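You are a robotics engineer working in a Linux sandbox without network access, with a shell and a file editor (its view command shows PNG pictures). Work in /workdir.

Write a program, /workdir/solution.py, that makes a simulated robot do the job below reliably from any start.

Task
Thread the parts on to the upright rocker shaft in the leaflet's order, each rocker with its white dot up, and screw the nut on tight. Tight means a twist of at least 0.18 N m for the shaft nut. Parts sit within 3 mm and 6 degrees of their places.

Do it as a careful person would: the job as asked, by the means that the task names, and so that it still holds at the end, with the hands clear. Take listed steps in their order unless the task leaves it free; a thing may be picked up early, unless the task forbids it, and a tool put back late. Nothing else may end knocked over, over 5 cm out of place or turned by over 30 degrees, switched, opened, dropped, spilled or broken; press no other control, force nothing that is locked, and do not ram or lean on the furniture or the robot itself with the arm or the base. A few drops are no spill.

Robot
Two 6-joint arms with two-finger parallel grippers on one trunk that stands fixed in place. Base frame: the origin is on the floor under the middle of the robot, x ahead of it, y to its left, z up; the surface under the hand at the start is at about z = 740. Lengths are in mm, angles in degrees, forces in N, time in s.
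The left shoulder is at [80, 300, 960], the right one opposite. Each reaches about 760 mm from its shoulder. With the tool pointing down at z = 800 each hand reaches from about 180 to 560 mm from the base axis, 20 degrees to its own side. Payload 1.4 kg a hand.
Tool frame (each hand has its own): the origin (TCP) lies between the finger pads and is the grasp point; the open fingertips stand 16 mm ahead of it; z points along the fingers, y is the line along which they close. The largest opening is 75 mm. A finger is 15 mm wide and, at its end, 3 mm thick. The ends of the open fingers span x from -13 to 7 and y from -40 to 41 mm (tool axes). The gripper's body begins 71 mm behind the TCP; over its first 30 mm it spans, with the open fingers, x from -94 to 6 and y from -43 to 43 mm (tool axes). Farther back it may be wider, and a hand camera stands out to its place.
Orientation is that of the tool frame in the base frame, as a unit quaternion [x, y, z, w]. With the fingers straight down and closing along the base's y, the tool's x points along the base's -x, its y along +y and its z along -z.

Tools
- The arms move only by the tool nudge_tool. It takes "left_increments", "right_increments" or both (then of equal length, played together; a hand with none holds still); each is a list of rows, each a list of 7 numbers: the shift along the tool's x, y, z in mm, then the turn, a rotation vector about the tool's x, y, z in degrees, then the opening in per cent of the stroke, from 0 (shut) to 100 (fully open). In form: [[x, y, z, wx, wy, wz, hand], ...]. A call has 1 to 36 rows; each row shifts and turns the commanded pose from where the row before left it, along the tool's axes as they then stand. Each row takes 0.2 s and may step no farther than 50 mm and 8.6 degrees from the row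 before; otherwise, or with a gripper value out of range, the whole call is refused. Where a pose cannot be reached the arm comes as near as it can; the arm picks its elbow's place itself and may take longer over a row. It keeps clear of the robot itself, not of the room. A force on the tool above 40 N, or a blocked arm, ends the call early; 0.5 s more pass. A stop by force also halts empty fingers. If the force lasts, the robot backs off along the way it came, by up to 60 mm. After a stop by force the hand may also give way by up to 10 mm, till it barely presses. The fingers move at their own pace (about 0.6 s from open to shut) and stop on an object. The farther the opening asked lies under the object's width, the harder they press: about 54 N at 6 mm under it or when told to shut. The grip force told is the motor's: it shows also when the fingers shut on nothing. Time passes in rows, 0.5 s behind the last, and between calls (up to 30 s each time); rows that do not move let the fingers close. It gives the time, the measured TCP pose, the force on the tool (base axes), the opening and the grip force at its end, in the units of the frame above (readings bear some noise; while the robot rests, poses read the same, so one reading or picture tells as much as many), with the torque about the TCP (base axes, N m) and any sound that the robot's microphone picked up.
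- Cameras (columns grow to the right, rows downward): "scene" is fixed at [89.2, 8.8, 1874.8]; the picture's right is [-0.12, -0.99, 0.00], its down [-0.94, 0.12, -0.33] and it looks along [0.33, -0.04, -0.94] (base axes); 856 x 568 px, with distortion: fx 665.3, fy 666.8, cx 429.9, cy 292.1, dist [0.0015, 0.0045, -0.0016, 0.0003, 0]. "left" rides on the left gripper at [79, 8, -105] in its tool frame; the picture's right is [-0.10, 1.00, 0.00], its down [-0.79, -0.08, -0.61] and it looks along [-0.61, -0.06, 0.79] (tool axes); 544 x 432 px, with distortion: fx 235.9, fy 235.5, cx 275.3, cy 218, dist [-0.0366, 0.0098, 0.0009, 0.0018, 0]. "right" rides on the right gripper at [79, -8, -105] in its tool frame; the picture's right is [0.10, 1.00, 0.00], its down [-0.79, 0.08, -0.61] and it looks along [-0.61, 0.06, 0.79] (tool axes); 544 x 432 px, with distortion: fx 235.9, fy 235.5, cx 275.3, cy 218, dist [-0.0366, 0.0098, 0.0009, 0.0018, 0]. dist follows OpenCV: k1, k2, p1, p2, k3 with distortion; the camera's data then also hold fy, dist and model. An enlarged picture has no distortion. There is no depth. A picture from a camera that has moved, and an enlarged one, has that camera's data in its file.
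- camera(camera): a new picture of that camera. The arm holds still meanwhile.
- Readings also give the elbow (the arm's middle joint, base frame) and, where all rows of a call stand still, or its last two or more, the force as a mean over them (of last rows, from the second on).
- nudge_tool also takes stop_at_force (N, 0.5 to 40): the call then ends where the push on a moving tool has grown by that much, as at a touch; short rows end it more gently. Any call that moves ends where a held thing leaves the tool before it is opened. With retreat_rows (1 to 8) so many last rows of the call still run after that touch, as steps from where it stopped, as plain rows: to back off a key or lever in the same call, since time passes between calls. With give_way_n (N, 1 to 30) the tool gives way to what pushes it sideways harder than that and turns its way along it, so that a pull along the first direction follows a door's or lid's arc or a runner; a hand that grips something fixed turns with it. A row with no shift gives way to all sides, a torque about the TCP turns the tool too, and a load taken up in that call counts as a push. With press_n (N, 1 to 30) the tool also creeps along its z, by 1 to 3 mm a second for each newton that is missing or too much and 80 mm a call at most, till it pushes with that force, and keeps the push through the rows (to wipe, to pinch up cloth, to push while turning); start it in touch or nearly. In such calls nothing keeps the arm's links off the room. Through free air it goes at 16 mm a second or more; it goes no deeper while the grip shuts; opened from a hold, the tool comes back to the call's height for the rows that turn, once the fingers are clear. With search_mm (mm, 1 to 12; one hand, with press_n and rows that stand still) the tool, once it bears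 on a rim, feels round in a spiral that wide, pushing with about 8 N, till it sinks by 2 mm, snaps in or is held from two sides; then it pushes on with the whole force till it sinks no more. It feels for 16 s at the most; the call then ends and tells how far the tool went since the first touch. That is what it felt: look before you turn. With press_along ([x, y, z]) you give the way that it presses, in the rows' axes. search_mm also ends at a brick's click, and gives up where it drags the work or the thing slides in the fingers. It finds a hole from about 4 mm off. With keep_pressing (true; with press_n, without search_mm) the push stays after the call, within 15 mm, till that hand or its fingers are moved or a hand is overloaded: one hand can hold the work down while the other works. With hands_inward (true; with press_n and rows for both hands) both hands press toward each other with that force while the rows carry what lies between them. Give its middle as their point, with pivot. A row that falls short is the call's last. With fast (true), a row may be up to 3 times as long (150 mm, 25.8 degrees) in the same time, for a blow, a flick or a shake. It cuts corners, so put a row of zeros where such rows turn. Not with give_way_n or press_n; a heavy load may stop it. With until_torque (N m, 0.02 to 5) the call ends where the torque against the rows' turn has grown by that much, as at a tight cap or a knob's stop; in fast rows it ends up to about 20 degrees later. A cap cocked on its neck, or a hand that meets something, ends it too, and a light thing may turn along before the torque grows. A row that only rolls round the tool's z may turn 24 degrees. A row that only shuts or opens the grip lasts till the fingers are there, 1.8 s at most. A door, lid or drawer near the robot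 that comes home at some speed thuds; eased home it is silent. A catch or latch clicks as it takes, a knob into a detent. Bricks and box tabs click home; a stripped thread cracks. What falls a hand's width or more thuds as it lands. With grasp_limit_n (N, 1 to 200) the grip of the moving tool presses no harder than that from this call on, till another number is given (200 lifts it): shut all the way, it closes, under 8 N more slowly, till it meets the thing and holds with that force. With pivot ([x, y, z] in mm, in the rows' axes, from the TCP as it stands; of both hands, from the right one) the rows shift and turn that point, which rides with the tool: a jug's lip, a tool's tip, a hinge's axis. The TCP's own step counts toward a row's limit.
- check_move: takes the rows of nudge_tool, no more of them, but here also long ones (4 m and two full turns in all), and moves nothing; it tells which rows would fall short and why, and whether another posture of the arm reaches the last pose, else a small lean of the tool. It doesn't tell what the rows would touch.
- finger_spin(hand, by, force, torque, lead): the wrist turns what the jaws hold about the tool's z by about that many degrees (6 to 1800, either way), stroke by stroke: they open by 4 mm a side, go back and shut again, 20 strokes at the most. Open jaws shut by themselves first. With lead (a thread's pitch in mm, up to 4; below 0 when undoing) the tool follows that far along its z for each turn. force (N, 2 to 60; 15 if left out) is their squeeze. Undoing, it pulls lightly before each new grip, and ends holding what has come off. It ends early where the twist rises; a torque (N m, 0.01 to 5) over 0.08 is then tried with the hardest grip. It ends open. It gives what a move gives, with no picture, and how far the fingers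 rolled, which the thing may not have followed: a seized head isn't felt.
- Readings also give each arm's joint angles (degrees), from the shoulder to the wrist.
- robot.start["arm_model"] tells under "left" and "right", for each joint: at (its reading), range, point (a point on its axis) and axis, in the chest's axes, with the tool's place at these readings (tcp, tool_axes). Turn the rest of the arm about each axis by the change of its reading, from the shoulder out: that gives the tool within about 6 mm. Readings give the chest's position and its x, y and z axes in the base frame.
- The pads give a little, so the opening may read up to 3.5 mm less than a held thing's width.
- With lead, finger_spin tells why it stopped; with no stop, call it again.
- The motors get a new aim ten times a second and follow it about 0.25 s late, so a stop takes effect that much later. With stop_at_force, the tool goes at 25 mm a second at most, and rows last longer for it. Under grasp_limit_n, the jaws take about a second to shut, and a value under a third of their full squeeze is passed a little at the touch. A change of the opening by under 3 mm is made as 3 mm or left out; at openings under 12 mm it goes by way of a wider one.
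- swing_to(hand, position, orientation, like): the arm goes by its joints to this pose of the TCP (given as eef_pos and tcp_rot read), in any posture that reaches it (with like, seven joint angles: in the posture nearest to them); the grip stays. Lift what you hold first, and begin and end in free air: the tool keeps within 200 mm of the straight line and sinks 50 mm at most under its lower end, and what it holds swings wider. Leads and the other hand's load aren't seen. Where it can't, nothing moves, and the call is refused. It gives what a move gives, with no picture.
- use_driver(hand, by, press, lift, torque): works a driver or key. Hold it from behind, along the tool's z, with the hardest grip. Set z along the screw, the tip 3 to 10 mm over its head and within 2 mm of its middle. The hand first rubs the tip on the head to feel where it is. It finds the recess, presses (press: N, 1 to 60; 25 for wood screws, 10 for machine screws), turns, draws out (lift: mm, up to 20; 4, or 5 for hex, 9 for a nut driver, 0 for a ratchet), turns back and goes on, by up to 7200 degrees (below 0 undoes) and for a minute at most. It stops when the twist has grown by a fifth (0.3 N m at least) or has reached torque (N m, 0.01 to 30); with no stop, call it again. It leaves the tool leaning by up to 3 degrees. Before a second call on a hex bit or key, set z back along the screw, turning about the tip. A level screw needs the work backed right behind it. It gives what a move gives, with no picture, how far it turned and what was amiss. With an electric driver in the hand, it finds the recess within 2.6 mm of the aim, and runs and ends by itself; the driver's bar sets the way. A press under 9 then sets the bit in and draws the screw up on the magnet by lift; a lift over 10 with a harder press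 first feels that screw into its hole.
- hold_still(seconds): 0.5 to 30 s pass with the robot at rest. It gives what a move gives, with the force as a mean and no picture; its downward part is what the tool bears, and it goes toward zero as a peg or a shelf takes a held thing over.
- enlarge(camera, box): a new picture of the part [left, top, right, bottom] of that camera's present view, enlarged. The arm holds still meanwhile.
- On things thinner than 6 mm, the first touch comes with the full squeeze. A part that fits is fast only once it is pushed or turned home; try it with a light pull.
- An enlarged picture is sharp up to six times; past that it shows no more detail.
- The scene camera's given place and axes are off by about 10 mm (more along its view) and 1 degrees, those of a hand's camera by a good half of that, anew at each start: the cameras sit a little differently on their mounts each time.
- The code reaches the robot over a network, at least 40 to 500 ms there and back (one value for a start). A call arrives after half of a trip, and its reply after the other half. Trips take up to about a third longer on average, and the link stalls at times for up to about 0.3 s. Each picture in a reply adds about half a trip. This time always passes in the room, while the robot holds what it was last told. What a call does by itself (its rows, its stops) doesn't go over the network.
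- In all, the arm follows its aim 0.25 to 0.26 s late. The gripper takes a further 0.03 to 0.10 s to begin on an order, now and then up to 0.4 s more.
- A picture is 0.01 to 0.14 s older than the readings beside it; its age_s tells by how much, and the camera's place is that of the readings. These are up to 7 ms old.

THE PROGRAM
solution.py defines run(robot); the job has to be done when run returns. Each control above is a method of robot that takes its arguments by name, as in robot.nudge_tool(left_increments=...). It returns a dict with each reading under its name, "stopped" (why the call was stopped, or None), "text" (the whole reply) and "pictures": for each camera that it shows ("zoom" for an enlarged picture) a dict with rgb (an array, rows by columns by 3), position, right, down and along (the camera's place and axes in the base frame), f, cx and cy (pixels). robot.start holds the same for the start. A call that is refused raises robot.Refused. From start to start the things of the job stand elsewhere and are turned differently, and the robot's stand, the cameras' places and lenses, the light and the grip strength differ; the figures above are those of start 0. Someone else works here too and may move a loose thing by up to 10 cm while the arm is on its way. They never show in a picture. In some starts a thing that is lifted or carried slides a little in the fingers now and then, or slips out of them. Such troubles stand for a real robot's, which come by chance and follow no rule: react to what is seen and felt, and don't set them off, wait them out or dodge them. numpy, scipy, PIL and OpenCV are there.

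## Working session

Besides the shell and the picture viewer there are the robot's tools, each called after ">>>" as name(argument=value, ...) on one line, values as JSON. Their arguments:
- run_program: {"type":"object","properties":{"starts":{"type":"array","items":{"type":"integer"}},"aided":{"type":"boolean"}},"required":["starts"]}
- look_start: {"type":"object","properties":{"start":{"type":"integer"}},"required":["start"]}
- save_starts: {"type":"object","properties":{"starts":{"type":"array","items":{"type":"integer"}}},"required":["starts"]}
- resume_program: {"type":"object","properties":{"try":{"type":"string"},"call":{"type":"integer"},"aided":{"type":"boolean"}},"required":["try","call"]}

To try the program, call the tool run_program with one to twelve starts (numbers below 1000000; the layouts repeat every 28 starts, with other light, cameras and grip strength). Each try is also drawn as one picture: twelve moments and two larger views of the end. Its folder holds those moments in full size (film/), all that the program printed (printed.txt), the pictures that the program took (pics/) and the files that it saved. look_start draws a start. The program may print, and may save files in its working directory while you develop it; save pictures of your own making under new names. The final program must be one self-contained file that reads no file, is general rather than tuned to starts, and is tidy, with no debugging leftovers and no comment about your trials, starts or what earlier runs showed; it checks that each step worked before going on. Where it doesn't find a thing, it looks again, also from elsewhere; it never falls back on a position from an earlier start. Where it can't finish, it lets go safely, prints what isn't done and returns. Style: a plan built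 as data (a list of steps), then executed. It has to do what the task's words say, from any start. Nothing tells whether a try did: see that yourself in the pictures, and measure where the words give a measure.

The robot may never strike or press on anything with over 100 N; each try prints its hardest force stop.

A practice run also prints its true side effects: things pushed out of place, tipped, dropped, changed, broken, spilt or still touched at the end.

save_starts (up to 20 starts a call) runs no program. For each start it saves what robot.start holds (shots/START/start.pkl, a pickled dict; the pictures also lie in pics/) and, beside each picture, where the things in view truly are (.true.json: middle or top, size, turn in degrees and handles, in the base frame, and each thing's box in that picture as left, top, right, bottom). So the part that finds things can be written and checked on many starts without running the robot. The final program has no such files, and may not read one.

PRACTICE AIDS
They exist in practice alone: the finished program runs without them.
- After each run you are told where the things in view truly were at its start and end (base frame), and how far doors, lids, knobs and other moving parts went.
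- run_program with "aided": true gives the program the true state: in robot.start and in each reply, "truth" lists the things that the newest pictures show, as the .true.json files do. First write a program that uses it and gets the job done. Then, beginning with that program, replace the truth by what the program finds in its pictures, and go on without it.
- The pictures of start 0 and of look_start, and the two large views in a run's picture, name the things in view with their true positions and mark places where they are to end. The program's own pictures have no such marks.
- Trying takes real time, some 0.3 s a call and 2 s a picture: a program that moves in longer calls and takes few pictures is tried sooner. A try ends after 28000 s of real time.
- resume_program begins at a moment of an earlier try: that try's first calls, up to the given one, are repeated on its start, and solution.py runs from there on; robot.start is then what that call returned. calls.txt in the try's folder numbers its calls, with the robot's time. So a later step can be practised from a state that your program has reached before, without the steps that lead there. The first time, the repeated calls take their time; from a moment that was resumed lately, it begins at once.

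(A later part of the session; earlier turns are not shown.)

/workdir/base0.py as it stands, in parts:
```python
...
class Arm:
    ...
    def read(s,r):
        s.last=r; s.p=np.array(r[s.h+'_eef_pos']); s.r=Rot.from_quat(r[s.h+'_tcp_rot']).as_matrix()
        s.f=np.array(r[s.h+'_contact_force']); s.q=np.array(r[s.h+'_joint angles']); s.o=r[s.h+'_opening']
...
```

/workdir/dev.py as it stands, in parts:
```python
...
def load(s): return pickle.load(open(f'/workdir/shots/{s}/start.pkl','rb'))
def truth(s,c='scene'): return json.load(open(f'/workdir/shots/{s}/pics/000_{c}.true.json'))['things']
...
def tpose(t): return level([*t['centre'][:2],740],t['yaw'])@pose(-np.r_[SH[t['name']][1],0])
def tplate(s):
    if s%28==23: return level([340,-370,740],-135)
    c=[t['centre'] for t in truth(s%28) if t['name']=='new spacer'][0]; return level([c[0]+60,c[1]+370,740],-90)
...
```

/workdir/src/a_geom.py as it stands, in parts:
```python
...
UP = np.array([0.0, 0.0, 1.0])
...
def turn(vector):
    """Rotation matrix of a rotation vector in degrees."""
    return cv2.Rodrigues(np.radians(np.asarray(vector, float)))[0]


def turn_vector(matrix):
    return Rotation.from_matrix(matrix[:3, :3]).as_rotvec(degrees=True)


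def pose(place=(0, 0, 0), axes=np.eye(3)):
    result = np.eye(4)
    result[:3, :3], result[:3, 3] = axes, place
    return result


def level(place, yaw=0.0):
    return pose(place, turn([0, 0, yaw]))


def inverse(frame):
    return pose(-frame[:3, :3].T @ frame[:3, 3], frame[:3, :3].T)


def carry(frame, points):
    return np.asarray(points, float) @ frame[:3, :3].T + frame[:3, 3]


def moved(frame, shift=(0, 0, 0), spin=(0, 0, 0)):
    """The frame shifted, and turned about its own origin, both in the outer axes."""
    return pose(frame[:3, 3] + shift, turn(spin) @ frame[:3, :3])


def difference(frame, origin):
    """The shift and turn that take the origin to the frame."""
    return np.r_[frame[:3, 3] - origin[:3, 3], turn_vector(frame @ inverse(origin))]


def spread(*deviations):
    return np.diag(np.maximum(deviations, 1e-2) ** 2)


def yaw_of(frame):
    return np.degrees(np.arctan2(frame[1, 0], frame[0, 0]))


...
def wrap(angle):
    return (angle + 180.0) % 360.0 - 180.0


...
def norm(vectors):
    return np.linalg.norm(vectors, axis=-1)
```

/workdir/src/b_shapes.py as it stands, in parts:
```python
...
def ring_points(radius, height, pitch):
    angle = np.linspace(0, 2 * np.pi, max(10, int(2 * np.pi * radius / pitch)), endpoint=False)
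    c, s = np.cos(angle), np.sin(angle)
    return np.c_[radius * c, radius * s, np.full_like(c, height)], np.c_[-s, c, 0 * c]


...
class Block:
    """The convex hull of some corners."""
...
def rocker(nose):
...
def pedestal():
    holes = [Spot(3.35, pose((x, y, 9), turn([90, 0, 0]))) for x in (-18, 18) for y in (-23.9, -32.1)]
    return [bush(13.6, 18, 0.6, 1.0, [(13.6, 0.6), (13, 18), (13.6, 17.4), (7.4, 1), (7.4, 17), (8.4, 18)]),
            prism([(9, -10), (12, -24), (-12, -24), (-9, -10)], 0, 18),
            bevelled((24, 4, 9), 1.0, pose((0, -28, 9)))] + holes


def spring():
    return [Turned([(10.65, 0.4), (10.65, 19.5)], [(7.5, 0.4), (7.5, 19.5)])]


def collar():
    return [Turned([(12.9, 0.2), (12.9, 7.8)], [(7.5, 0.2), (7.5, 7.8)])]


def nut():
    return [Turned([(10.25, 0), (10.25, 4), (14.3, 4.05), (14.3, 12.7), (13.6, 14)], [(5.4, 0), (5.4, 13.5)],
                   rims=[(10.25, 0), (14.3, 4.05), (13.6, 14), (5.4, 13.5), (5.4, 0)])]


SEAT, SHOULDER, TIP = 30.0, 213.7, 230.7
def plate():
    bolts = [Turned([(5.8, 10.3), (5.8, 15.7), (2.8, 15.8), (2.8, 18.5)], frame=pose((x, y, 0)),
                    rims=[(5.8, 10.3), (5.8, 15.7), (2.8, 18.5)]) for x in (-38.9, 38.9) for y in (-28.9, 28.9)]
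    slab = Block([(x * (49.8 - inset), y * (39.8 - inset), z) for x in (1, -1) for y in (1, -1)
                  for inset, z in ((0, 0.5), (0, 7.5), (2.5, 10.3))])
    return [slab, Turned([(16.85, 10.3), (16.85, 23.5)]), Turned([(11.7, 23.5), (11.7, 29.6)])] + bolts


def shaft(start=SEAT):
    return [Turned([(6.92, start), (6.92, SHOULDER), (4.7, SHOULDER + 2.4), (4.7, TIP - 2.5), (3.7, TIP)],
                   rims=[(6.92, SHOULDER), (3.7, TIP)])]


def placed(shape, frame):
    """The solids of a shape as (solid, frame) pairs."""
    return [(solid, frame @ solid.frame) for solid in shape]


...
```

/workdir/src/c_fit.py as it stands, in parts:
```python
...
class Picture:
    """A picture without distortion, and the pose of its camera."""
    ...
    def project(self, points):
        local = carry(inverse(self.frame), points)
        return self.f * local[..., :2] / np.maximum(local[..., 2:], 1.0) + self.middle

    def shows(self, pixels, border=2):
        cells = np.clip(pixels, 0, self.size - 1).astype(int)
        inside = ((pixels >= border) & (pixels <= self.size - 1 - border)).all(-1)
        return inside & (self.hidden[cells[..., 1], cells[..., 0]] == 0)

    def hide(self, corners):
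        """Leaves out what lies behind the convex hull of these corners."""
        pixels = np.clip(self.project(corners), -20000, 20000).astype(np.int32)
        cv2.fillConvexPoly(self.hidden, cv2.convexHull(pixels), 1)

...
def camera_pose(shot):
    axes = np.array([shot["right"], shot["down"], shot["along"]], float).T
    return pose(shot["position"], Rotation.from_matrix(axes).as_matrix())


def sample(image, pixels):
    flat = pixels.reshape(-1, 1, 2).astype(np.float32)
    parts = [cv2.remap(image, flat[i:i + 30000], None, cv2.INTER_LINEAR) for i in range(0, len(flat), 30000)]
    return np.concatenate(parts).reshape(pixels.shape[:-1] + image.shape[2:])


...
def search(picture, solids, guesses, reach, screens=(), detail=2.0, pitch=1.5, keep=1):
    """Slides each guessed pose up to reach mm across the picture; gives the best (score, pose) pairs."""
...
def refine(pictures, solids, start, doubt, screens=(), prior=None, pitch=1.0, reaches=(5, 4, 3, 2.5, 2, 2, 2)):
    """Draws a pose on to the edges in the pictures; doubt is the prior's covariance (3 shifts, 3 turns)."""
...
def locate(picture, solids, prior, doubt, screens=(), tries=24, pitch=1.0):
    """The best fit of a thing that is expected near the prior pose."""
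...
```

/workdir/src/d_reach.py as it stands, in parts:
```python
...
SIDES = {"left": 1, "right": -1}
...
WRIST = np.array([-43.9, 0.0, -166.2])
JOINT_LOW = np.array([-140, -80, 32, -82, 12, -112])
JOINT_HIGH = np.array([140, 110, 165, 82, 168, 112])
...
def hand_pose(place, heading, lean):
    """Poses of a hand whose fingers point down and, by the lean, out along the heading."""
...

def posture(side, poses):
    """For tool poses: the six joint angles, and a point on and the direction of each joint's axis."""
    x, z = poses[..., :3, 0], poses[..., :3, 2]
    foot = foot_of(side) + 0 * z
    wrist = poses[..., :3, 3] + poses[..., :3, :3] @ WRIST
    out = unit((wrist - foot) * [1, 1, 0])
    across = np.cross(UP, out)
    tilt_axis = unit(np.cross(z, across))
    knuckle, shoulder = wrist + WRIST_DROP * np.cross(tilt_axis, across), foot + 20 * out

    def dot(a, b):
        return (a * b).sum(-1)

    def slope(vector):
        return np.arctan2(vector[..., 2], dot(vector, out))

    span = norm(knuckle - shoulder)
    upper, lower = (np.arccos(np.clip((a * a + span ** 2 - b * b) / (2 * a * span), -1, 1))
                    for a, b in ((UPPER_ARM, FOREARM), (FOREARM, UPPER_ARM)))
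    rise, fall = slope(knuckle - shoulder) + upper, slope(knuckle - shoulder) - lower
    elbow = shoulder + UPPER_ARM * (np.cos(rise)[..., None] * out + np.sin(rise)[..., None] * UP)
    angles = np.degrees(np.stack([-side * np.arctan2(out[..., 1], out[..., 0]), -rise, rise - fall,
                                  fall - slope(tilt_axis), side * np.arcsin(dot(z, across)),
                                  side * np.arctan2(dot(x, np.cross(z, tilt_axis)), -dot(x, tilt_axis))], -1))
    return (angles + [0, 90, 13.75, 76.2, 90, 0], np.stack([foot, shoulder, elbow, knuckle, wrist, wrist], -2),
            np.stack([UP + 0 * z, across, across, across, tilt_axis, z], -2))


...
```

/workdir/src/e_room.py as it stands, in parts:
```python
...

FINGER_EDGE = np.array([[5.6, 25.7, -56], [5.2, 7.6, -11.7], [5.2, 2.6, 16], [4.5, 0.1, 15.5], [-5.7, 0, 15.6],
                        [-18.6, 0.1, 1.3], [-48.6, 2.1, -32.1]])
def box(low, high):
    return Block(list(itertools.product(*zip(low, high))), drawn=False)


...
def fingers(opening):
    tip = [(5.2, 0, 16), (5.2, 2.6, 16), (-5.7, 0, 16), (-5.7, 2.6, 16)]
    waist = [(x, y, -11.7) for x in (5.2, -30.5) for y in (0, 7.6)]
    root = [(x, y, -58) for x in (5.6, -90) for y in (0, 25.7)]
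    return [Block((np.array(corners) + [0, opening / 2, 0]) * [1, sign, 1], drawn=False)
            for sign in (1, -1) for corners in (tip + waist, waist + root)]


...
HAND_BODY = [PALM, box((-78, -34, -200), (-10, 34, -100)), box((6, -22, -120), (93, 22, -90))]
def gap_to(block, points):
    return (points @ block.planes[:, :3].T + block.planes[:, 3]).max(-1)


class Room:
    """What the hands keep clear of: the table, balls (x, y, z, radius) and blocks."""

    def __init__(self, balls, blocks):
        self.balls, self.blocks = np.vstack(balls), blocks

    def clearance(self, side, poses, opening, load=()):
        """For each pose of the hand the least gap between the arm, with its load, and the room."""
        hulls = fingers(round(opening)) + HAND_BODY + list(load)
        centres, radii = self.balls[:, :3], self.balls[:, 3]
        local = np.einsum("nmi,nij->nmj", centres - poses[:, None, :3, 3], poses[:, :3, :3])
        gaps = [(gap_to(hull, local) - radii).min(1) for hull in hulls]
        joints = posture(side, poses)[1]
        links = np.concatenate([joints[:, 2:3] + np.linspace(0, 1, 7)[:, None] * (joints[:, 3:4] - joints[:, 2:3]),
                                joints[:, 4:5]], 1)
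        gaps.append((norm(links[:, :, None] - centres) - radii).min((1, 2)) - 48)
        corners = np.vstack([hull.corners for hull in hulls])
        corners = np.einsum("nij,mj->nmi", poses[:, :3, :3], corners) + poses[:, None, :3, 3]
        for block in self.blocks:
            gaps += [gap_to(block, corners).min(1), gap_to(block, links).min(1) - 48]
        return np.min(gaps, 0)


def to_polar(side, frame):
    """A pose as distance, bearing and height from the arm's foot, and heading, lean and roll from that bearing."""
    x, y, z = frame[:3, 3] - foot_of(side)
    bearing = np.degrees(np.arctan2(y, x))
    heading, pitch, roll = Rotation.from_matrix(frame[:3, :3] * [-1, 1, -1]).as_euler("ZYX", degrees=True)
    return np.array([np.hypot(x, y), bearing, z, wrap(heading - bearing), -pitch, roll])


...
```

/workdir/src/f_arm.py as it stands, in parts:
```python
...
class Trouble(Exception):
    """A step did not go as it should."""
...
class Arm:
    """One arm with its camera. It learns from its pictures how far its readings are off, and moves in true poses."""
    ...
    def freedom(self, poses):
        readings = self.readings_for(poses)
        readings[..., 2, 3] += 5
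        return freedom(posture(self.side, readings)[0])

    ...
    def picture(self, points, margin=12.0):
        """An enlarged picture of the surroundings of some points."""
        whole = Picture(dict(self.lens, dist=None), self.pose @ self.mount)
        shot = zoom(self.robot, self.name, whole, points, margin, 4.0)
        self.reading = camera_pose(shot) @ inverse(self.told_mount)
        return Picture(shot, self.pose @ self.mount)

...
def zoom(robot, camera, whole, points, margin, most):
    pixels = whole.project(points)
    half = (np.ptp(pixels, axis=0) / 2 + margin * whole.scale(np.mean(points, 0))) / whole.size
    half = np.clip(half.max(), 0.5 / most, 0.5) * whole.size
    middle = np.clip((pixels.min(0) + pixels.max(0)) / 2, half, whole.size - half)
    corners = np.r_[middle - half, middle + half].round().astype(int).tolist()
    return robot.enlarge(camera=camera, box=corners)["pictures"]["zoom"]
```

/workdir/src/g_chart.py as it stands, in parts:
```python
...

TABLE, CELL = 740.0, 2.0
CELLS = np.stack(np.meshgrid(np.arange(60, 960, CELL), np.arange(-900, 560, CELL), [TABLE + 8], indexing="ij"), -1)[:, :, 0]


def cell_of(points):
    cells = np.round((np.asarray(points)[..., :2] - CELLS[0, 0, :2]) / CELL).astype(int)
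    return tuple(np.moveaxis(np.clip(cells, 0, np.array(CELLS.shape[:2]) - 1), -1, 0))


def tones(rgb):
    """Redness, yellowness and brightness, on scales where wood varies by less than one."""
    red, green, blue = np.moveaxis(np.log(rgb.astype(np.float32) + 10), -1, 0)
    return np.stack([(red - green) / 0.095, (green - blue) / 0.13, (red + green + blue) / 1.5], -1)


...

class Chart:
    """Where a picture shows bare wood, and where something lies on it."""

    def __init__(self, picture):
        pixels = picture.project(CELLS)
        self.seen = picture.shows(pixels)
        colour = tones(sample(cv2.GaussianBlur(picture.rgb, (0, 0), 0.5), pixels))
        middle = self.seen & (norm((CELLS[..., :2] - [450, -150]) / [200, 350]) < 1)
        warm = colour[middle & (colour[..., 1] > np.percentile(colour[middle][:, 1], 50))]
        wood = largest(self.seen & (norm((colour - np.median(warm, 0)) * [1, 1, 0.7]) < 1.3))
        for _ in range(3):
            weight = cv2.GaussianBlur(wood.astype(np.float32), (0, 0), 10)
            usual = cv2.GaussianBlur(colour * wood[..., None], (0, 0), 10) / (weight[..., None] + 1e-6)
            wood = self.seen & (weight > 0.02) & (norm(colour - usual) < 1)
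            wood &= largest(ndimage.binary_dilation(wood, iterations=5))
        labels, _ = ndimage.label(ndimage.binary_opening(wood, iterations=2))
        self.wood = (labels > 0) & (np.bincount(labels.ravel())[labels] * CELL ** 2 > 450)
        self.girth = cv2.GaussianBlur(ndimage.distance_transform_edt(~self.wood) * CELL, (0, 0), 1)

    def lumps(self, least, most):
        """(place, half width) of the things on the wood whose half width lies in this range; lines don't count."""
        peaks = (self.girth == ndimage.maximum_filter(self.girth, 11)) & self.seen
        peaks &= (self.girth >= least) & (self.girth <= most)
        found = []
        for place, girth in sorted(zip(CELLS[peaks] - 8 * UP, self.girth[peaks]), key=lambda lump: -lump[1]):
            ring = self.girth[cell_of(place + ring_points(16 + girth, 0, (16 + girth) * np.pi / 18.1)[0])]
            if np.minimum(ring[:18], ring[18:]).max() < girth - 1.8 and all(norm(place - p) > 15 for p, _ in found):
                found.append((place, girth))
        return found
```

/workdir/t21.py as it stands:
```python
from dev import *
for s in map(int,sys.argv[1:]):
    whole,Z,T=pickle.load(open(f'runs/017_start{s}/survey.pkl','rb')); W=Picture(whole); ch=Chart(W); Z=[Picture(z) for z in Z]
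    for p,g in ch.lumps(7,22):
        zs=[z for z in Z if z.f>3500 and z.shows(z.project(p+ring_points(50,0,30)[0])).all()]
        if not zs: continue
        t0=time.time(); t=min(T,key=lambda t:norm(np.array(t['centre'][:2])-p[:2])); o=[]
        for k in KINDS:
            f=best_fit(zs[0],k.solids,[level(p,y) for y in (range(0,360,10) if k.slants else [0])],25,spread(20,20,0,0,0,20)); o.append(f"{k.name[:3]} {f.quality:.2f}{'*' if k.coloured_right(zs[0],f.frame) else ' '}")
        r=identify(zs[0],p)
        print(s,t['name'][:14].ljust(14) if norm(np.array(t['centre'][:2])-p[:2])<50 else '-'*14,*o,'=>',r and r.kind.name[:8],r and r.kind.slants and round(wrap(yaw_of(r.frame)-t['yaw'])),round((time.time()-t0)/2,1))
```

View /workdir/start0/pics/000_scene.png

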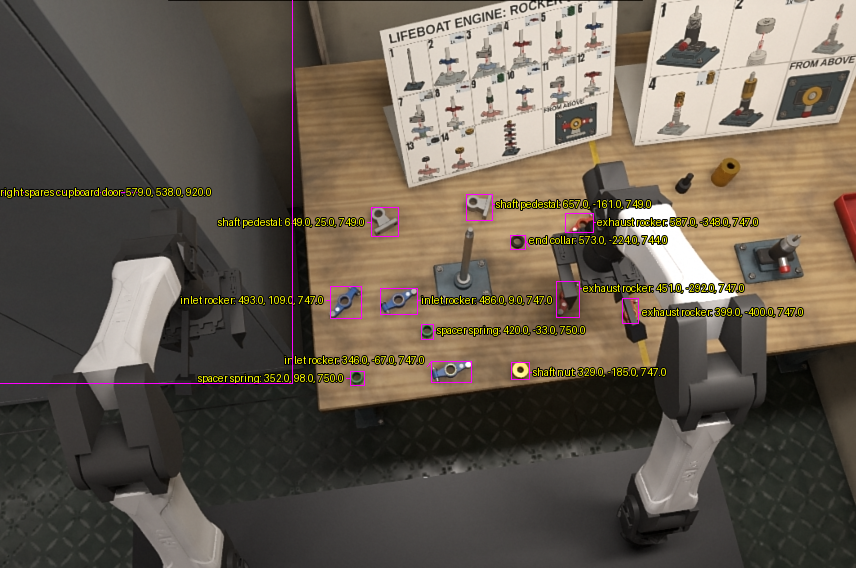

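```bash
cd /workdir && python3 - <<'EOF'
import re
p='src/e_room.py'; s=open(p).read()
a=s.index('class Room:'); b=s.index('def to_polar')
s=s[:a]+'''class Room:
    """What the hands keep clear of: the bench top, balls (x, y, z, radius) and blocks."""

    def __init__(self, balls, blocks):
        self.balls, self.blocks = np.vstack(balls), blocks
        self.tree = cKDTree(self.balls[:, :3])

    def clearance(self, side, poses, opening, load=()):
        """For each pose of the hand the least gap between the arm, with its load, and the room."""
        joints = posture(side, poses)[1]
        links = joints[:, 2:3] + np.linspace(0, 1, 7)[:, None] * (joints[:, 3:4] - joints[:, 2:3])
        links = np.concatenate([links, joints[:, 4:5]], 1)
        distance, nearest = self.tree.query(links)
        gaps = [(distance - self.balls[nearest, 3]).min(1) - LINK_RADIUS]
        gaps += [gap_to(block, links).min(1) - LINK_RADIUS for block in self.blocks]
        middles = poses[:, :3, 3] - 75 * poses[:, :3, 2]
        pairs = cKDTree(middles).sparse_distance_matrix(self.tree, 165, output_type="ndarray")
        which, balls = pairs["i"], self.balls[pairs["j"]]
        local = np.einsum("ni,nij->nj", balls[:, :3] - poses[which, :3, 3], poses[which, :3, :3])
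        for hulls, allowance in ((fingers(round(opening)), 14), (HAND_BODY + list(load), 0)):
            for hull in hulls:
                corners = np.einsum("nij,mj->nmi", poses[:, :3, :3], hull.corners) + poses[:, None, :3, 3]
                gaps += [gap_to(block, corners).min(1) for block in self.blocks]
                gaps.append(corners[..., 2].min(1) - TABLE + allowance)
                np.minimum.at(gaps[0], which, gap_to(hull, local) - balls[:, 3])
        return np.min(gaps, 0)


'''+s[b:]
s=s.replace('''FINGER_EDGE = np.array''','''TABLE, LINK_RADIUS = 740.0, 48.0
FINGER_EDGE = np.array''')
open(p,'w').write(s)

p='src/d_reach.py'; s=open(p).read()
s=s.replace('''def posture(side''','''def grip_pose(point, heading, lean):
    """Poses of a hand that has a point between the ends of its fingers."""
    poses = hand_pose(point, heading, lean)
    poses[..., :3, 3] -= poses[..., :3, :3] @ PAD
    return poses


def posture(side''').replace('''JOINT_LOW =''','''PAD = np.array([1.2, 0.0, 12.0])
JOINT_LOW =''')
open(p,'w').write(s)

p='src/a_geom.py'; s=open(p).read()
s=s.replace('''def difference(''','''def swung(frame, centre, spin):
    """The frame turned about a centre."""
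    return pose(centre, turn(spin)) @ pose(-centre) @ frame


def difference(''')
open(p,'w').write(s)

p='src/g_chart.py'; s=open(p).read()
s=s.replace('''TABLE, CELL = 740.0, 2.0
CELLS = np.stack(np.meshgrid(np.arange(60, 960, CELL), np.arange(-900, 560, CELL), [TABLE + 8], indexing="ij"), -1)[:, :, 0]
''','''CELL = 2.0
CELLS = np.stack(np.broadcast_arrays(*np.mgrid[60:960:CELL, -900:560:CELL], TABLE + 8), -1)
''')
a=s.index('        self.girth = cv2'); 
s=s[:a]+'''        self.known = np.zeros_like(self.wood)
        self.eye = picture.frame[:3, 3]

    def under(self, points):
        """The cells that these points hide."""
        sight = points - self.eye
        return cell_of(self.eye + sight * (CELLS[0, 0, 2] - self.eye[2]) / np.minimum(sight[..., 2:], -1))

    def account_for(self, corners):
        """Leaves what lies behind the convex hull of these corners out of the lumps and walls."""
        hull = cv2.convexHull(np.stack(self.under(corners)[::-1], -1).astype(np.int32))
        self.known |= cv2.fillConvexPoly(np.zeros(self.wood.shape, np.uint8), hull, 1) > 0

    def lumps(self, least, most):
        """(place, half width) of the things on the wood whose half width lies in this range; lines don't count."""
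        girths = cv2.GaussianBlur(depth(~(self.wood | self.known)), (0, 0), 1)
        peaks = (girths == ndimage.maximum_filter(girths, 11)) & self.seen & (girths >= least) & (girths <= most)
        found = []
        for place, girth in sorted(zip(CELLS[peaks] - 8 * UP, girths[peaks]), key=lambda lump: -lump[1]):
            ring = girths[cell_of(place + ring_points(16 + girth, 0, (16 + girth) * np.pi / 18.1)[0])]
            if np.minimum(ring[:18], ring[18:]).max() < girth - 1.8 and all(norm(place - p) > 15 for p, _ in found):
                found.append((place, girth))
        return found

    def walls(self):
        """Places along the borders of the large things that stand on the bench."""
        outer = cv2.convexHull(np.argwhere(self.wood)[:, ::-1].astype(np.int32))
        top = depth(cv2.fillConvexPoly(np.zeros(self.wood.shape, np.uint8), outer, 1) > 0) > 25
        inward = depth(depth(~(self.wood | self.known)) < 24)
        return thinned(CELLS[top & (inward > 13) & (inward < 16)], 20) - 8 * UP

    def clearings(self):
        """Places with bare wood all round, the widest first."""
        width = depth(self.wood)
        wide = width > 46
        return thinned(CELLS[wide][np.argsort(-width[wide])], 55) - 8 * UP
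'''
s=s.replace('''class Chart:''','''def depth(mask):
    return ndimage.distance_transform_edt(mask) * CELL


def thinned(points, gap):
    kept = []
    while len(points):
        kept.append(points[0])
        points = points[norm(points - points[0]) > gap]
    return np.array(kept).reshape(-1, 3)


class Chart:''')
open(p,'w').write(s)
EOF
cat > src/h_kinds.py <<'EOF'


# ---------------------------------------------------------------- the parts

class Kind:
    """A kind of part.

    height and width are its hub's, and the fingers take it at grip_height. They come from one of its sides (headings
    from its own x; none for a round part). balls cover what juts out. Its paint, at the points named, differs from
    wood in redness and yellowness by amounts within tint. A fit counts from the quality least.
    """

    def __init__(self, name, shape, height, width, grip_height, least, paint, tint, sides=(), balls=(), dot=None):
        self.name, self.height, self.width, self.grip_height = name, height, width, grip_height
        self.solids, self.least, self.sides, self.dot = placed(shape, np.eye(4)), least, sides, dot
        self.paint, self.tint = np.array(paint, float), np.array(tint, float)
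        self.balls = np.array([(0, 0, height / 2, width / 2 + 1), *balls], float)
        lows, highs = self.balls[:, :2] - self.balls[:, 3:], self.balls[:, :2] + self.balls[:, 3:]
        self.corners = box((*lows.min(0), 0), (*highs.max(0), height)).corners

    def balls_at(self, frame):
        return np.c_[carry(frame, self.balls[:, :3]), self.balls[:, 3]]

    def coloured_right(self, picture, frame):
        wood = frame[:3, 3] * [1, 1, 0] + TABLE * UP + ring_points(48, 0, 5)[0]
        paint, wood = (tone_at(picture, points)[:2] for points in (carry(frame, self.paint), wood))
        return ((paint - wood > self.tint[:, 0]) & (paint - wood < self.tint[:, 1])).all()

    def dot_shows(self, picture, frame):
        if self.dot is None:
            return True
        dot, paint = (tone_at(picture, carry(frame, p)) for p in (self.dot + ring_points(1.5, 0, 1)[0], self.paint))
        return dot[2] - paint[2] > 0.5


def tone_at(picture, points):
    return np.median(tones(sample(picture.rgb, picture.project(points))), 0)


def rocker_kind(name, nose, tint):
    paint = [(-14, 3, 12), (-14, -3, 12), (-18, 0, 12), (-17, 3, 12), (-17, -3, 12)]
    balls = [(18, 0, 7, 9), (nose, 0, 7, 8), (-26, 6, 7, 8), (-26, -6, 7, 8)]
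    return Kind(name, rocker(nose), 14, 25, 9.5, 0.45, paint, tint, (0, 180), balls, (12 + nose * 0.22, 0.4, 12))


GREY = [(-3.4, 0.2), (-3.2, -0.7)]
INLET = rocker_kind("blue inlet rocker", 32, [(-20, -1.4), (-20, -1.8)])
EXHAUST = rocker_kind("red exhaust rocker", 36, [(0.2, 20), (-4, 0.5)])
PEDESTAL = Kind("pedestal", pedestal(), 18, 27.2, 13.5, 0.40, [(x, y, 18) for x in (-5, 0, 5) for y in (-17, -22)],
                GREY, (90, -90), [(x, -26, 9, 10) for x in (-17, 0, 17)])
SPRING = Kind("spring", spring(), 20, 21.3, 13.5, 0.45, ring_points(9, 19.5, 4)[0], [(-30, -1.8), (-1.4, 9)])
COLLAR = Kind("collar", collar(), 8, 25.8, 7.3, 0.68, ring_points(10.2, 8, 4)[0], GREY)
NUT = Kind("nut", nut(), 14, 28.6, 10.3, 0.42, ring_points(10, 14, 4)[0], [(-3, 3), (1.0, 20)])
KINDS = [INLET, EXHAUST, PEDESTAL, SPRING, COLLAR, NUT]


class Part:
    def __init__(self, kind, frame):
        self.kind, self.frame = kind, frame

    @property
    def balls(self):
        return self.kind.balls_at(self.frame)

    @property
    def corners(self):
        return carry(self.frame, self.kind.corners)

    @property
    def solids(self):
        return [(solid, self.frame @ frame) for solid, frame in self.kind.solids]


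def best_fit(picture, solids, guesses, reach, doubt, screens=(), pitch=1.2):
    """Tries all the guesses roughly, and the likeliest ones closely."""
    fits = []
    for _, rough in search(picture, solids, guesses, reach, screens, 1.0, 2 * pitch, keep=4):
        turned = [moved(rough, spin=UP * angle) for angle in (-4, -2, 0, 2, 4)]
        (_, start), = search(picture, solids, turned, 2.5, screens, 4.0, 1.3 * pitch)
        fits.append(refine([picture], solids, start, doubt, screens, pitch=pitch))
    return max(fits, key=lambda fit: fit.quality)


def identify(picture, place, screens=()):
    """The part that lies near a place on the bench, or None."""
    found = [(0.0, None)]
    for kind in KINDS:
        guesses = [level(place, yaw) for yaw in (range(0, 360, 10) if kind.sides else [0])]
        fit = best_fit(picture, kind.solids, guesses, 25, spread(20, 20, 0, 0, 0, 20), screens)
        if kind.coloured_right(picture, fit.frame) and kind.dot_shows(picture, fit.frame):
            merit = (fit.quality - kind.least) * (3 if kind.sides else 1)
            found.append((merit, Part(kind, on_table(fit.frame, picture))))
    return max(found, key=lambda pair: pair[0])[1]


def on_table(frame, picture):
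    """The frame moved along the line of sight to the height of the bench, and made level."""
    sight = frame[:3, 3] - picture.frame[:3, 3]
    return level(frame[:3, 3] + sight * (TABLE - frame[2, 3]) / sight[2], yaw_of(frame))
EOF
cat > t23.py <<'EOF'
from dev import *
FIX=placed(plate()+shaft(),np.eye(4))
for s in (21,5,41,51):
    whole,Z,T=pickle.load(open(f'runs/017_start{s}/survey.pkl','rb')); W=Picture(whole); ch=Chart(W); Z=[Picture(z) for z in Z]
    for (p,g),z in zip(ch.lumps(24,50),Z):
        t0=time.time()
        f=best_fit(z,FIX,[level(p,y) for y in range(0,180,10)],40,spread(25,25,12,1,1,20),pitch=2.0)
        f2=locate(z,FIX,level(f.frame[:3,3],yaw_of(f.frame)),spread(3,3,12,1,1,2),tries=40,pitch=1.5)
        eye=z.frame[:3,3]; C=swung(np.eye(4),eye,turn_vector(level([0,0,0],yaw_of(f2.frame))@inverse(f2.frame))); z2=Picture(dict(rgb=z.rgb,f=z.f,cx=z.middle[0],cy=z.middle[1]),C@z.frame); P=on_table(C@f2.frame,z2)
        print(s,p,round(g),'q %.2f %.2f'%(f.quality,f2.quality),f2.frame[:3,3],turn_vector(C),(C@f2.frame)[2,3].round(1),'->',P[:3,3],round(yaw_of(P),1),'true',tplate(s)[:2,3],round(time.time()-t0,1))
EOF
python3 t23.py
```

```text
21 [404.  38. 740.] 39 q 0.81 0.84 [402.68  44.26 734.13] [-0.39 -0.14 -0.  ] 734.7 -> [404.56  36.4  740.  ] 89.9 true [405.  40.] 1.1
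21 [ 370. -526.  740.] 39 q 0.41 0.42 [ 371.58 -516.68  735.35] [-0.06 -0.37 -0.  ] 737.1 -> [ 378.47 -516.56  740.  ] 89.8 true [405.  40.] 1.2
21 [ 370. -510.  740.] 39 q 0.43 0.42 [ 371.15 -516.15  737.45] [ 0.6  -0.35  0.  ] 732.7 -> [ 377.05 -500.59  740.  ] 89.7 true [405.  40.] 1.2
5 [ 512. -524.  740.] 41 q 0.42 0.42 [ 513.24 -513.77  738.18] [-0.24 -0.28 -0.  ] 741.7 -> [ 519.02 -518.91  740.  ] 89.7 true [555.  40.] 1.3
5 [544.  36. 740.] 38 q 0.89 0.89 [547.56  46.17 734.96] [ 0.1  -0.09  0.  ] 735.8 -> [547.63  47.5  740.  ] 89.6 true [555.  40.] 1.1
41 [ 368. -466.  740.] 39 q 0.42 0.41 [ 369.59 -455.15  742.91] [ 0.85 -0.01 -0.  ] 736.8 -> [ 369.11 -437.71  740.  ] 89.1 true [405.  90.] 1.4
41 [ 368. -450.  740.] 39 q 0.41 0.39 [ 368.85 -453.93  738.76] [-0.26 -0.37 -0.  ] 742.2 -> [ 376.37 -459.75  740.  ] 89.2 true [405.  90.] 1.4
41 [406.  92. 740.] 39 q 0.68 0.75 [409.52  99.46 730.22] [-0.46  0.1   0.  ] 728.8 -> [404.98  89.43 740.  ] 89.5 true [405.  90.] 1.3
51 [ 382. -350.  740.] 39 q 0.88 0.87 [ 375.44 -357.92  741.27] [ 0.73  0.1  -0.  ] 735.3 -> [ 372.95 -341.18  740.  ] 43.7 true [ 340. -370.] 1.1
```

```bash
cd /workdir && ls src && cat src/g_chart.py | sed -n 1,50p && python3 t21.py 51 2>&1 | tail -20
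```

```text
a_geom.py
b_shapes.py
c_fit.py
d_reach.py
e_room.py
f_arm.py
g_chart.py
h_kinds.py


# ---------------------------------------------------------------- the bench from above

CELL = 2.0
CELLS = np.stack(np.broadcast_arrays(*np.mgrid[60:960:CELL, -900:560:CELL], TABLE + 8), -1)


def cell_of(points):
    cells = np.round((np.asarray(points)[..., :2] - CELLS[0, 0, :2]) / CELL).astype(int)
    return tuple(np.moveaxis(np.clip(cells, 0, np.array(CELLS.shape[:2]) - 1), -1, 0))


def tones(rgb):
    """Redness, yellowness and brightness, on scales where wood varies by less than one."""
    red, green, blue = np.moveaxis(np.log(rgb.astype(np.float32) + 10), -1, 0)
    return np.stack([(red - green) / 0.095, (green - blue) / 0.13, (red + green + blue) / 1.5], -1)


def largest(mask):
    labels, _ = ndimage.label(mask)
    return labels == np.bincount(labels[mask], minlength=2).argmax()


def depth(mask):
    return ndimage.distance_transform_edt(mask) * CELL


def thinned(points, gap):
    kept = []
    while len(points):
        kept.append(points[0])
        points = points[norm(points - points[0]) > gap]
    return np.array(kept).reshape(-1, 3)


class Chart:
    """Where a picture shows bare wood, and where something lies on it."""

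    def __init__(self, picture):
        pixels = picture.project(CELLS)
        self.seen = picture.shows(pixels)
        colour = tones(sample(cv2.GaussianBlur(picture.rgb, (0, 0), 0.5), pixels))
        middle = self.seen & (norm((CELLS[..., :2] - [450, -150]) / [200, 350]) < 1)
        warm = colour[middle & (colour[..., 1] > np.percentile(colour[middle][:, 1], 50))]
        wood = largest(self.seen & (norm((colour - np.median(warm, 0)) * [1, 1, 0.7]) < 1.3))
        for _ in range(3):
            weight = cv2.GaussianBlur(wood.astype(np.float32), (0, 0), 10)
            usual = cv2.GaussianBlur(colour * wood[..., None], (0, 0), 10) / (weight[..., None] + 1e-6)
            wood = self.seen & (weight > 0.02) & (norm(colour - usual) < 1)
Traceback (most recent call last):
  File "/workdir/t21.py", line 9, in <module>
    f=best_fit(zs[0],k.solids,[level(p,y) for y in (range(0,360,10) if k.slants else [0])],25,spread(20,20,0,0,0,20)); o.append(f"{k.name[:3]} {f.quality:.2f}{'*' if k.coloured_right(zs[0],f.frame) else ' '}")
                                                                       ^^^^^^^^
AttributeError: 'Kind' object has no attribute 'slants'
```

```bash
cd /workdir && sed -i 's/k\.slants/k.sides/; s/r\.kind\.slants/bool(r.kind.sides)/' t21.py && cat > src/i_bench.py <<'EOF'


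# ---------------------------------------------------------------- the bench

FIXTURE = placed(plate() + shaft(), np.eye(4))
SLAB = box((-50, -40, 0), (50, 40, 19)).corners
ROD = box((-12, -12, 0), (12, 12, TIP)).corners
STAND = box((-300, -450, 0), (150, 450, 860))
CUPBOARD = box((385, -600, -TABLE), (1200, -30, 1200)).corners     # in the plate's frame


def columns(places, radius, height):
    """Balls that fill upright columns on these places."""
    return np.array([[x, y, TABLE + z, radius] for x, y, _ in places
                     for z in np.arange(radius, height, 1.5 * radius)]).reshape(-1, 4)


class Bench:
    """What is known of the plate with its stack, of the loose parts, and of what else is in the way."""

    def __init__(self, robot):
        self.robot, self.correction = robot, np.eye(4)
        self.plate = self.whole = None
        self.stack, self.parts, self.strangers, self.walls, self.clearings = [], [], [], [], []

    @property
    def seat(self):
        """How high over the bench the next part comes to sit."""
        return SEAT + sum(part.kind.height for part in self.stack)

    def on_shaft(self, height):
        return moved(self.plate, height * UP)

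    def overview(self):
        shot = self.robot.camera(camera="scene")["pictures"]["scene"]
        self.whole = Picture(shot, self.correction @ camera_pose(shot))
        return self.whole

    def picture(self, points, margin):
        shot = zoom(self.robot, "scene", self.whole, points, margin, 6.0)
        return Picture(shot, self.correction @ camera_pose(shot))

    def find_plate(self):
        """Finds the plate, and from its upright shaft how the scene camera is tilted."""
        chart = Chart(self.overview())
        for sizes in ((24, 55), (7, 24)):
            for place, _ in sorted(chart.lumps(*sizes), key=lambda lump: norm(lump[0][:2])):
                picture = self.picture([place, place + TIP * UP], 70)
                guesses = [level(place, yaw) for yaw in range(0, 180, 10)]
                rough = best_fit(picture, FIXTURE, guesses, 45, spread(25, 25, 12, 1, 1, 20), pitch=2.0).frame
                fit = locate(picture, FIXTURE, level(rough[:3, 3], yaw_of(rough)), spread(3, 3, 12, 1, 1, 2), (), 40)
                if fit.quality > 0.56:
                    upright = turn_vector(level(UP, yaw_of(fit.frame)) @ inverse(fit.frame))
                    picture.frame = swung(picture.frame, picture.frame[:3, 3], upright)
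                    found = on_table(swung(fit.frame, picture.frame[:3, 3], upright), picture)
                    self.correction = found @ inverse(fit.frame) @ self.correction
                    self.plate = moved(found, spin=UP * 180 * (found[:2, 1] @ found[:2, 3] < 0))
                    return
        raise Trouble("the plate with the shaft is not to be seen")

    def chart(self, picture):
        chart = Chart(picture)
        for corners in [carry(self.plate, SLAB), carry(self.plate, ROD)] + [part.corners for part in self.stack]:
            chart.account_for(corners)
        return chart

    def survey(self):
        """Brings the list of loose things up to date from the scene camera."""
        chart = self.chart(self.overview())
        self.parts = [part for part in self.parts if chart.wood[chart.under(part.balls[:, :3])].mean() < 0.3]
        self.strangers = [place for place in self.strangers if not chart.wood[cell_of(place)]]
        self.note_lumps(chart, self.picture)
        self.walls = chart.walls()
        self.clearings = [place for place in chart.clearings() if 120 < norm(place - self.plate[:3, 3]) < 290]

    def note_lumps(self, chart, closer):
        """Looks closely at each lump that is new."""
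        for part in self.parts:
            chart.account_for(part.corners)
        picture = None
        for place, _ in chart.lumps(7, 24):
            known = [*self.strangers, *(ball[:3] for part in self.parts for ball in part.balls)]
            if norm(place - self.plate[:3, 3]) > 520 or any(norm(place[:2] - other[:2]) < 14 for other in known):
                continue
            if picture is None or not picture.shows(picture.project(place + ring_points(50, 0, 30)[0])).all():
                picture = closer([place], 55)
            part = identify(picture, place, placed(shaft(), self.plate))
            if part is None:
                self.strangers.append(place)
            elif all(norm(part.frame[:3, 3] - other.frame[:3, 3]) > 15 for other in self.parts):
                self.parts.append(part)

    def room(self, without=None, stack=True):
        slab = carry(self.plate, list(itertools.product(range(-40, 41, 16), range(-30, 31, 15), [7])))
        balls = [np.c_[slab, np.full(len(slab), 11)], columns(self.strangers, 16, 60), columns(self.walls, 10, 140)]
        balls += [part.balls for part in self.parts if part is not without]
        if stack:
            balls += [columns([self.plate[:3, 3]], 8, TIP)] + [part.balls for part in self.stack]
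        return Room(balls, [STAND, Block(carry(self.plate, CUPBOARD), drawn=False)])
EOF
cat > src/j_plan.py <<'EOF'


# ---------------------------------------------------------------- choosing holds

HOVER, BACK_OFF, WIDE, SPARE = 55.0, 55.0, 48.0, 15.0
OVER_TIP = TIP + 25
LEAN_HEIGHT = TIP - 55      # a part can go down so far before the hand has to lean clear of the shaft
LOW_LEAN = 60
Hold = namedtuple("Hold", "arm slant lean askew")
Course = namedtuple("Course", "merit first last lean drop")


def ease(arm, poses, room, opening):
    """For each row of poses the reach and the room that there is to spare; under zero it cannot be done."""
    spare = np.minimum(arm.freedom(poses.reshape(-1, 4, 4)).reshape(len(poses), -1).min(1), SPARE)
    able = spare > 0
    if able.any():
        gaps = room.clearance(arm.side, poses[able].reshape(-1, 4, 4), opening).reshape(able.sum(), -1).min(1)
        spare[able] = np.minimum(spare[able], 1.5 * gaps - 1.5)
    return spare


def backed_off(poses):
    return poses @ pose((0, 0, -BACK_OFF))


def holds_of(kind, arms):
    slants = [(side + off, abs(off)) for side in kind.sides for off in range(-48, 49, 8)]
    return [Hold(arm, slant, lean, askew) for arm in arms for lean in range(5, 51, 5)
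            for slant, askew in slants or [(slant, 0) for slant in range(0, 360, 15)]]


def hand_on(frame, kind, slant, lean):
    return grip_pose(frame[..., :3, 3] + kind.grip_height * UP, yaw_of(frame) + slant, lean)


def opening_for(hold):
    return WIDE + 14 * (hold.askew > 24)


def bench_ease(kind, holds, frame, room):
    """How well each hold can take a part from this pose on the bench, or leave it there."""
    merits = np.zeros(len(holds))
    for arm, opening in {(hold.arm, opening_for(hold)) for hold in holds}:
        chosen = [number for number, hold in enumerate(holds) if hold.arm is arm and opening_for(hold) == opening]
        slants, leans, askew = np.array([holds[number][1:] for number in chosen], float).T
        poses = np.repeat(hand_on(frame, kind, slants, leans)[:, None], 3, 1)
        poses[..., 2, 3] += [0, 20, HOVER]
        liking = np.where(askew > 24, 2 / askew, 1) / (1 + ((leans - 30) / 40) ** 2 + (askew / 40) ** 2)
        merits[chosen] = ease(arm, poses, room, opening) * liking
    return merits


def best_course(bench, room, kind, hold):
    """The best headings and lean with which a hold takes a part over the tip and down to its seat."""
    arm, seat = hold.arm, bench.seat
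    if hold.askew > (8 if kind is PEDESTAL else 16):
        return Course(-1, 0, 0, 0, 0)
    bearing = to_polar(arm.side, bench.plate)[1]
    if kind.sides:
        last = bearing + wrap(yaw_of(bench.plate) + hold.slant - bearing)
        headings = [(first, last) for first in np.linspace(last, bearing, 4)]
    else:
        headings = [(heading, heading) for heading in bearing + np.arange(-45, 46, 15)]
    leans = [hold.lean] * (seat >= LEAN_HEIGHT) + [LOW_LEAN] * (kind not in (COLLAR, NUT))
    ways = [(*pair, lean, drop) for pair in headings for lean in leans for drop in ([0] if bench.stack else [0, 7, 14])]
    middle, swing = max(LEAN_HEIGHT, seat + 3), 42 * (kind is NUT)
    stops = np.array([[(OVER_TIP, first, hold.lean), (middle, first + swing, hold.lean), (middle, first - swing, lean),
                       (middle, last, lean), (seat + drop, last, lean)] for first, last, lean, drop in ways])
    poses = grip_pose(bench.plate[:3, 3] + (stops[..., :1] + kind.grip_height) * UP, stops[..., 1], stops[..., 2])
    merits = ease(arm, np.concatenate([poses, backed_off(poses[:, -1:])], 1), room, kind.width + 14)
    merits /= [1 + abs(first - last) / 400 + drop / 10 + (lean != leans[0]) for first, last, lean, drop in ways]
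    return Course(merits.max(), *ways[merits.argmax()])


def choose(bench, arms, parts):
    """The part to take, the hold, and either its course on the shaft or the pose in which to lay it down first."""
    kind, room = parts[0].kind, bench.room(stack=False)
    holds, courses = holds_of(kind, arms), {}
    keys = [hold if kind.sides else hold._replace(slant=0) for hold in holds]
    for key in set(keys):
        courses[key] = best_course(bench, room, kind, key)
    goals = np.array([courses[key].merit for key in keys])
    picks = np.array([bench_ease(kind, holds, part.frame, bench.room(without=part)) for part in parts])

    def best(values):
        merits = np.minimum(picks, values) + 0.1 * picks * (np.minimum(picks, values) > 0)
        which, number = np.unravel_index(merits.argmax(), merits.shape)
        return merits.max(), parts[which], number

    merit, part, number = best(goals)
    choice = merit, part, holds[number], courses[keys[number]]
    if merit < 3:
        room = bench.room()
        places = [level(place, yaw) for place in bench.clearings[:14] for yaw in range(0, 360, 30 if kind.sides else 90)]
        eases = np.array([bench_ease(kind, holds, place, room) for place in places]).reshape(-1, len(holds))
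        for _ in range(2 * bool(places)):
            onward = np.minimum(eases, goals).max(1, keepdims=True)
            worth = np.minimum(eases, onward) + 0.02 * np.minimum(eases, 0) + 0.02 * onward
            goals = 0.25 * worth.max(0)
            merit, part, number = best(goals)
            if merit > choice[0]:
                choice = merit, part, holds[number], places[worth[:, number].argmax()]
    if choice[0] <= 0:
        raise Trouble(f"no hand can take a {kind.name} from where it lies")
    return choice[1:]
EOF
cat > t24.py <<'EOF'
# offline planning over all layouts, from the truth
from dev import *
class FakeRobot:
    def __init__(s,d): s.start=d
NAME={'exhaust rocker':EXHAUST,'inlet rocker':INLET,'shaft pedestal':PEDESTAL,'end collar':COLLAR,'shaft nut':NUT,'spacer spring':SPRING}
ORDER=[INLET,PEDESTAL,EXHAUST,SPRING]*2+[INLET,PEDESTAL,EXHAUST,COLLAR,NUT]
def setup(s):
    d=load(s); d.setdefault('stopped',None); r=FakeRobot(d); arms=[Arm(r,n) for n in SIDES]; b=Bench(r); b.plate=tplate(s) if s!=23 else level([373,-345,740],-135)
    T={}
    for c in ('scene','left','right'):
        for t in truth(s,c):
            if t['name'] in NAME: T[tuple(t['centre'])]=t
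    b.parts=[Part(NAME[t['name']],tpose(t)) for t in T.values()]
    W=Picture(d['pictures']['scene'])
    return arms,b
def clearings(b):
    g=carry(b.plate@level([0,0,0],90),list(itertools.product(range(-150,130,6),range(-290,226,6),[0]))); B=np.vstack([p.balls for p in b.parts])
    w=(norm(g[:,None,:2]-B[:,:2])-B[:,3]).min(1); d=norm(g-b.plate[:3,3]); ok=(w>46)&(d>120)&(d<290)
    return list(thinned(g[ok][np.argsort(-w[ok])],55))
if __name__=='__main__':
  for s in map(int,sys.argv[1:]):
    arms,b=setup(s); out=[]; t0=time.time()
    for k in ORDER:
        for _ in range(4):
            ps=[p for p in b.parts if p.kind is k]
            if not ps: out.append('?'); break
            b.clearings=clearings(b)
            try: part,h,c=choose(b,arms,ps)
            except Trouble as e: out.append('XXX'+k.name[:3]+str([p.frame[:2,3] for p in ps])); b.parts.remove(ps[0]); break
            if isinstance(c,Course):
                e=bench_ease(k,[h],part.frame,b.room(without=part))[0]
                out.append(f"{h.arm.name[0]}{h.lean}/{min(c.merit,e):.0f}"+(f'd{c.drop}' if c.drop else '')+('' if len(b.stack)<9 or c.lean==h.lean else 'R')); b.parts.remove(part); break
            out.append(f'[{h.arm.name[0]}{h.lean}'+('w' if h.askew>24 else '')+']'); part.frame=c
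        b.stack.append(Part(k,b.on_shaft(b.seat)))
    print(s,*out,round(time.time()-t0))
EOF
(python3 t24.py 0 1 2 3 4 5 6 7 8 9 10 11 12 13 > o1.txt 2>&1 &  python3 t24.py 14 15 16 17 18 19 20 21 22 23 24 25 26 27 > o2.txt 2>&1; wait); cat o1.txt o2.txt
```

```text
/workdir/src/j_plan.py:49: RuntimeWarning: divide by zero encountered in divide
  liking = np.where(askew > 24, 2 / askew, 1) / (1 + ((leans - 30) / 40) ** 2 + (askew / 40) ** 2)
0 r40/12 r30/15 r35/14 r30/15 l50/4 r50/9 r35/14 r30/15 [l30] r35/14 r50/6 r40/8 r30/15 r30/15 8
1 r30/9 r30/15 l50/4 r30/15 [l30] r30/14 [r45] l40/14 [r30] r30/14 r30/15 [l30] r30/14 [l50w] r30/15 [r35] l40/14 r30/15 r30/15 27
2 l30/6d7 l30/15 r35/14 l30/15 l35/14 l30/14 r30/14 l30/15 [l30] r35/14 [l30] r35/14 r25/9 l30/15 l35/15 13
3 r45/7 [l30] l25/13 l20/13 l30/15 l25/14 [l30] l25/14 l20/13 l30/15 l15/3 [l50] l30/15 r40/14 l30/15 l50/5 16
4 l30/12 l30/9 r40/14 l30/15 [l15] l30/14 l30/15 l15/3 r45/13 XXXblu[array([458.05,  73.5 ])] [r30] l30/15 [l45] l30/14 l30/15 l30/15 20
5 l45/11 l40/14 r45/4 l40/14 l40/13 [r30] l40/14 r45/4 l50/9 [r50w] l40/13 [l20] l40/13 [r35] l45/12 l45/13 l45/13 15
6 l30/12 l30/15 r35/14 l30/15 l25/13 l30/14 l25/11 r35/15 [l30] r35/14 [r30] l30/15 l50/3 r35/15 r30/15 15
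7 l45/12 r30/13 r30/14 r30/15 l40/6 r40/14 r20/6 r30/15 [l30] r30/14 [l30] r30/15 [r30] r40/14 r30/15 r30/15 17
8 l30/12 l30/15 l40/14 l30/15 l25/12 l30/15 [l30] l30/14 l30/15 [r30] l30/14 r45/13 [l30] r35/14 l30/15 l30/15 17
9 l40/12 l40/4 r30/14 r30/15 l35/6 l40/14 r25/14 r30/15 [r30] r30/14 [l30] r30/15 l40/14 r30/15 r30/15 13
10 l30/12 l30/15 r35/14 l30/15 l45/4 l30/15 l30/14 l35/15 [l15] r35/14 l40/14 [l30] r35/14 r30/15 r30/15 13
11 l40/12 r40/6 r30/14 r30/15 r20/7 r15/4 r20/12 r30/15 [l45] r30/14 [r40] r30/15 [l30] r35/14 r40/14 r30/15 17
12 l35/12 l35/14 r30/14 l30/15 [r30] l35/14 l30/14 l50/4 l30/15 [r30] l35/14 [r30] l35/14 [r25] l35/14 r25/9 r30/15 26
13 l30/12 [l25] l30/14 l30/14 l30/15 l30/14 [l25] l30/14 [l25] l30/14 l30/15 r40/5 [l25] l30/14 [r30] l30/14 r35/15 l30/15 27
/workdir/src/j_plan.py:49: RuntimeWarning: divide by zero encountered in divide
  liking = np.where(askew > 24, 2 / askew, 1) / (1 + ((leans - 30) / 40) ** 2 + (askew / 40) ** 2)
14 r25/7 l35/13 r35/14 l30/15 l30/14 r35/15 r35/10 l30/15 [r45] l35/14 [r25] l35/15 [r30] l35/14 r30/15 l35/15 18
15 r35/12 r30/14 r25/14 r30/15 l40/8 [l30] r30/15 [r30] r30/14 l45/13 l45/12 [r50w] r30/15 [r25] r40/14 l45/13 r30/15 22
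16 l35/12 [l30] r30/14 l30/14 l30/15 r35/14 [l30] r35/14 r30/14 r30/15 r35/14 [l20] l30/14 l25/6R r30/15 r30/15 17
17 l45/12 r30/15 r30/14 r30/15 [l30] r30/14 l45/13 r30/14 l45/13 [r20] r30/14 [l15] r30/15 r30/13 r30/15 r35/15 17
18 l30/12 l30/15 r35/14 l30/15 r35/14 l40/14 l35/14 l30/15 [l30] r35/14 [r30] l30/15 l45/13 l30/15 l50/5 14
19 r40/7 l30/4 l45/13 l30/15 [l30] r35/14 r35/14 l45/12 l30/15 [r30] r35/14 l40/14 l20/4 l30/15 l40/14 12
20 l20/8 r30/14 l30/14 l30/15 r30/7 [r35] l30/15 l40/14 l30/15 [l30] r35/14 [l10] l30/15 [l30] r35/14 l30/15 l40/14 21
21 l30/12 r35/14 l30/14 l30/15 r25/9 l20/3 [l25] r35/14 r30/15 r50/4 [l30] r35/14 [l30] r35/14 l35/15 l30/15 17
22 l30/12 l30/8 r35/14 l30/15 r35/14 l20/4 r35/14 l30/15 r40/12 [r35] l30/15 l30/14 r30/15 l30/15 8
23 r30/12 r30/13 r25/14 r30/15 r15/3 r15/7 [r20] r35/15 r40/14 [r40] r35/15 [r30] r30/14 [r5w] r35/15 r30/15 r30/15 19
24 l30/12 l30/9 l30/14 l30/15 l30/14 l30/15 l40/14 l30/15 l30/14 [l20] l30/15 r45/12 l30/15 l30/15 9
25 [l30] l45/12 r30/14 r30/14 r30/15 [l30] r30/14 r25/14 r40/14 r30/15 [r30] r25/14 l40/14 r40/14 r30/15 r30/15 17
26 r35/12 l30/15 [l30] l30/14 l30/15 l30/14 [r30] l30/15 [l25] l30/14 l30/15 l35/14 [l20w] l30/15 [r35w] r35/14 l45/13 l35/15 28
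27 l35/12 l30/12 r35/14 l30/15 l25/10 r35/14 r35/14 l30/15 r50/4 [r30] l30/15 r35/9 l30/15 l30/15 8
```

```bash
cd /workdir && python3 - <<'EOF'
from dev import *
im=cv2.imread('shots/4/pics/000_scene.png'); cv2.imwrite('view/a.png',cv2.resize(im[100:520,100:700],None,fx=2,fy=2,interpolation=cv2.INTER_CUBIC))
for t in truth(4): print(t['name'],t['centre'],t['yaw'])
EOF
```

```text
inlet rocker [490.0, 239.0, 747.0] -82.0
shaft pedestal [535.0, 42.0, 749.0] 102.0
exhaust rocker [273.0, 112.0, 747.0] 20.0
spacer spring [563.0, 239.0, 750.0] 23.0
inlet rocker [458.0, 72.0, 747.0] -92.0
shaft pedestal [426.0, -29.0, 749.0] -101.0
exhaust rocker [474.0, -189.0, 747.0] 76.0
spacer spring [229.0, 314.0, 750.0] -19.0
inlet rocker [544.0, 109.0, 747.0] -170.0
shaft pedestal [330.0, 223.0, 749.0] -57.0
exhaust rocker [571.0, -174.0, 747.0] 127.0
end collar [336.0, -10.0, 744.0] 96.0
shaft nut [275.0, -58.0, 747.0] 142.0
new nozzle [435.0, -280.0, 767.0] 90.0
new spacer [345.0, -280.0, 746.0] 90.0
rusty spacer [535.0, -280.0, 746.0] 90.0
```

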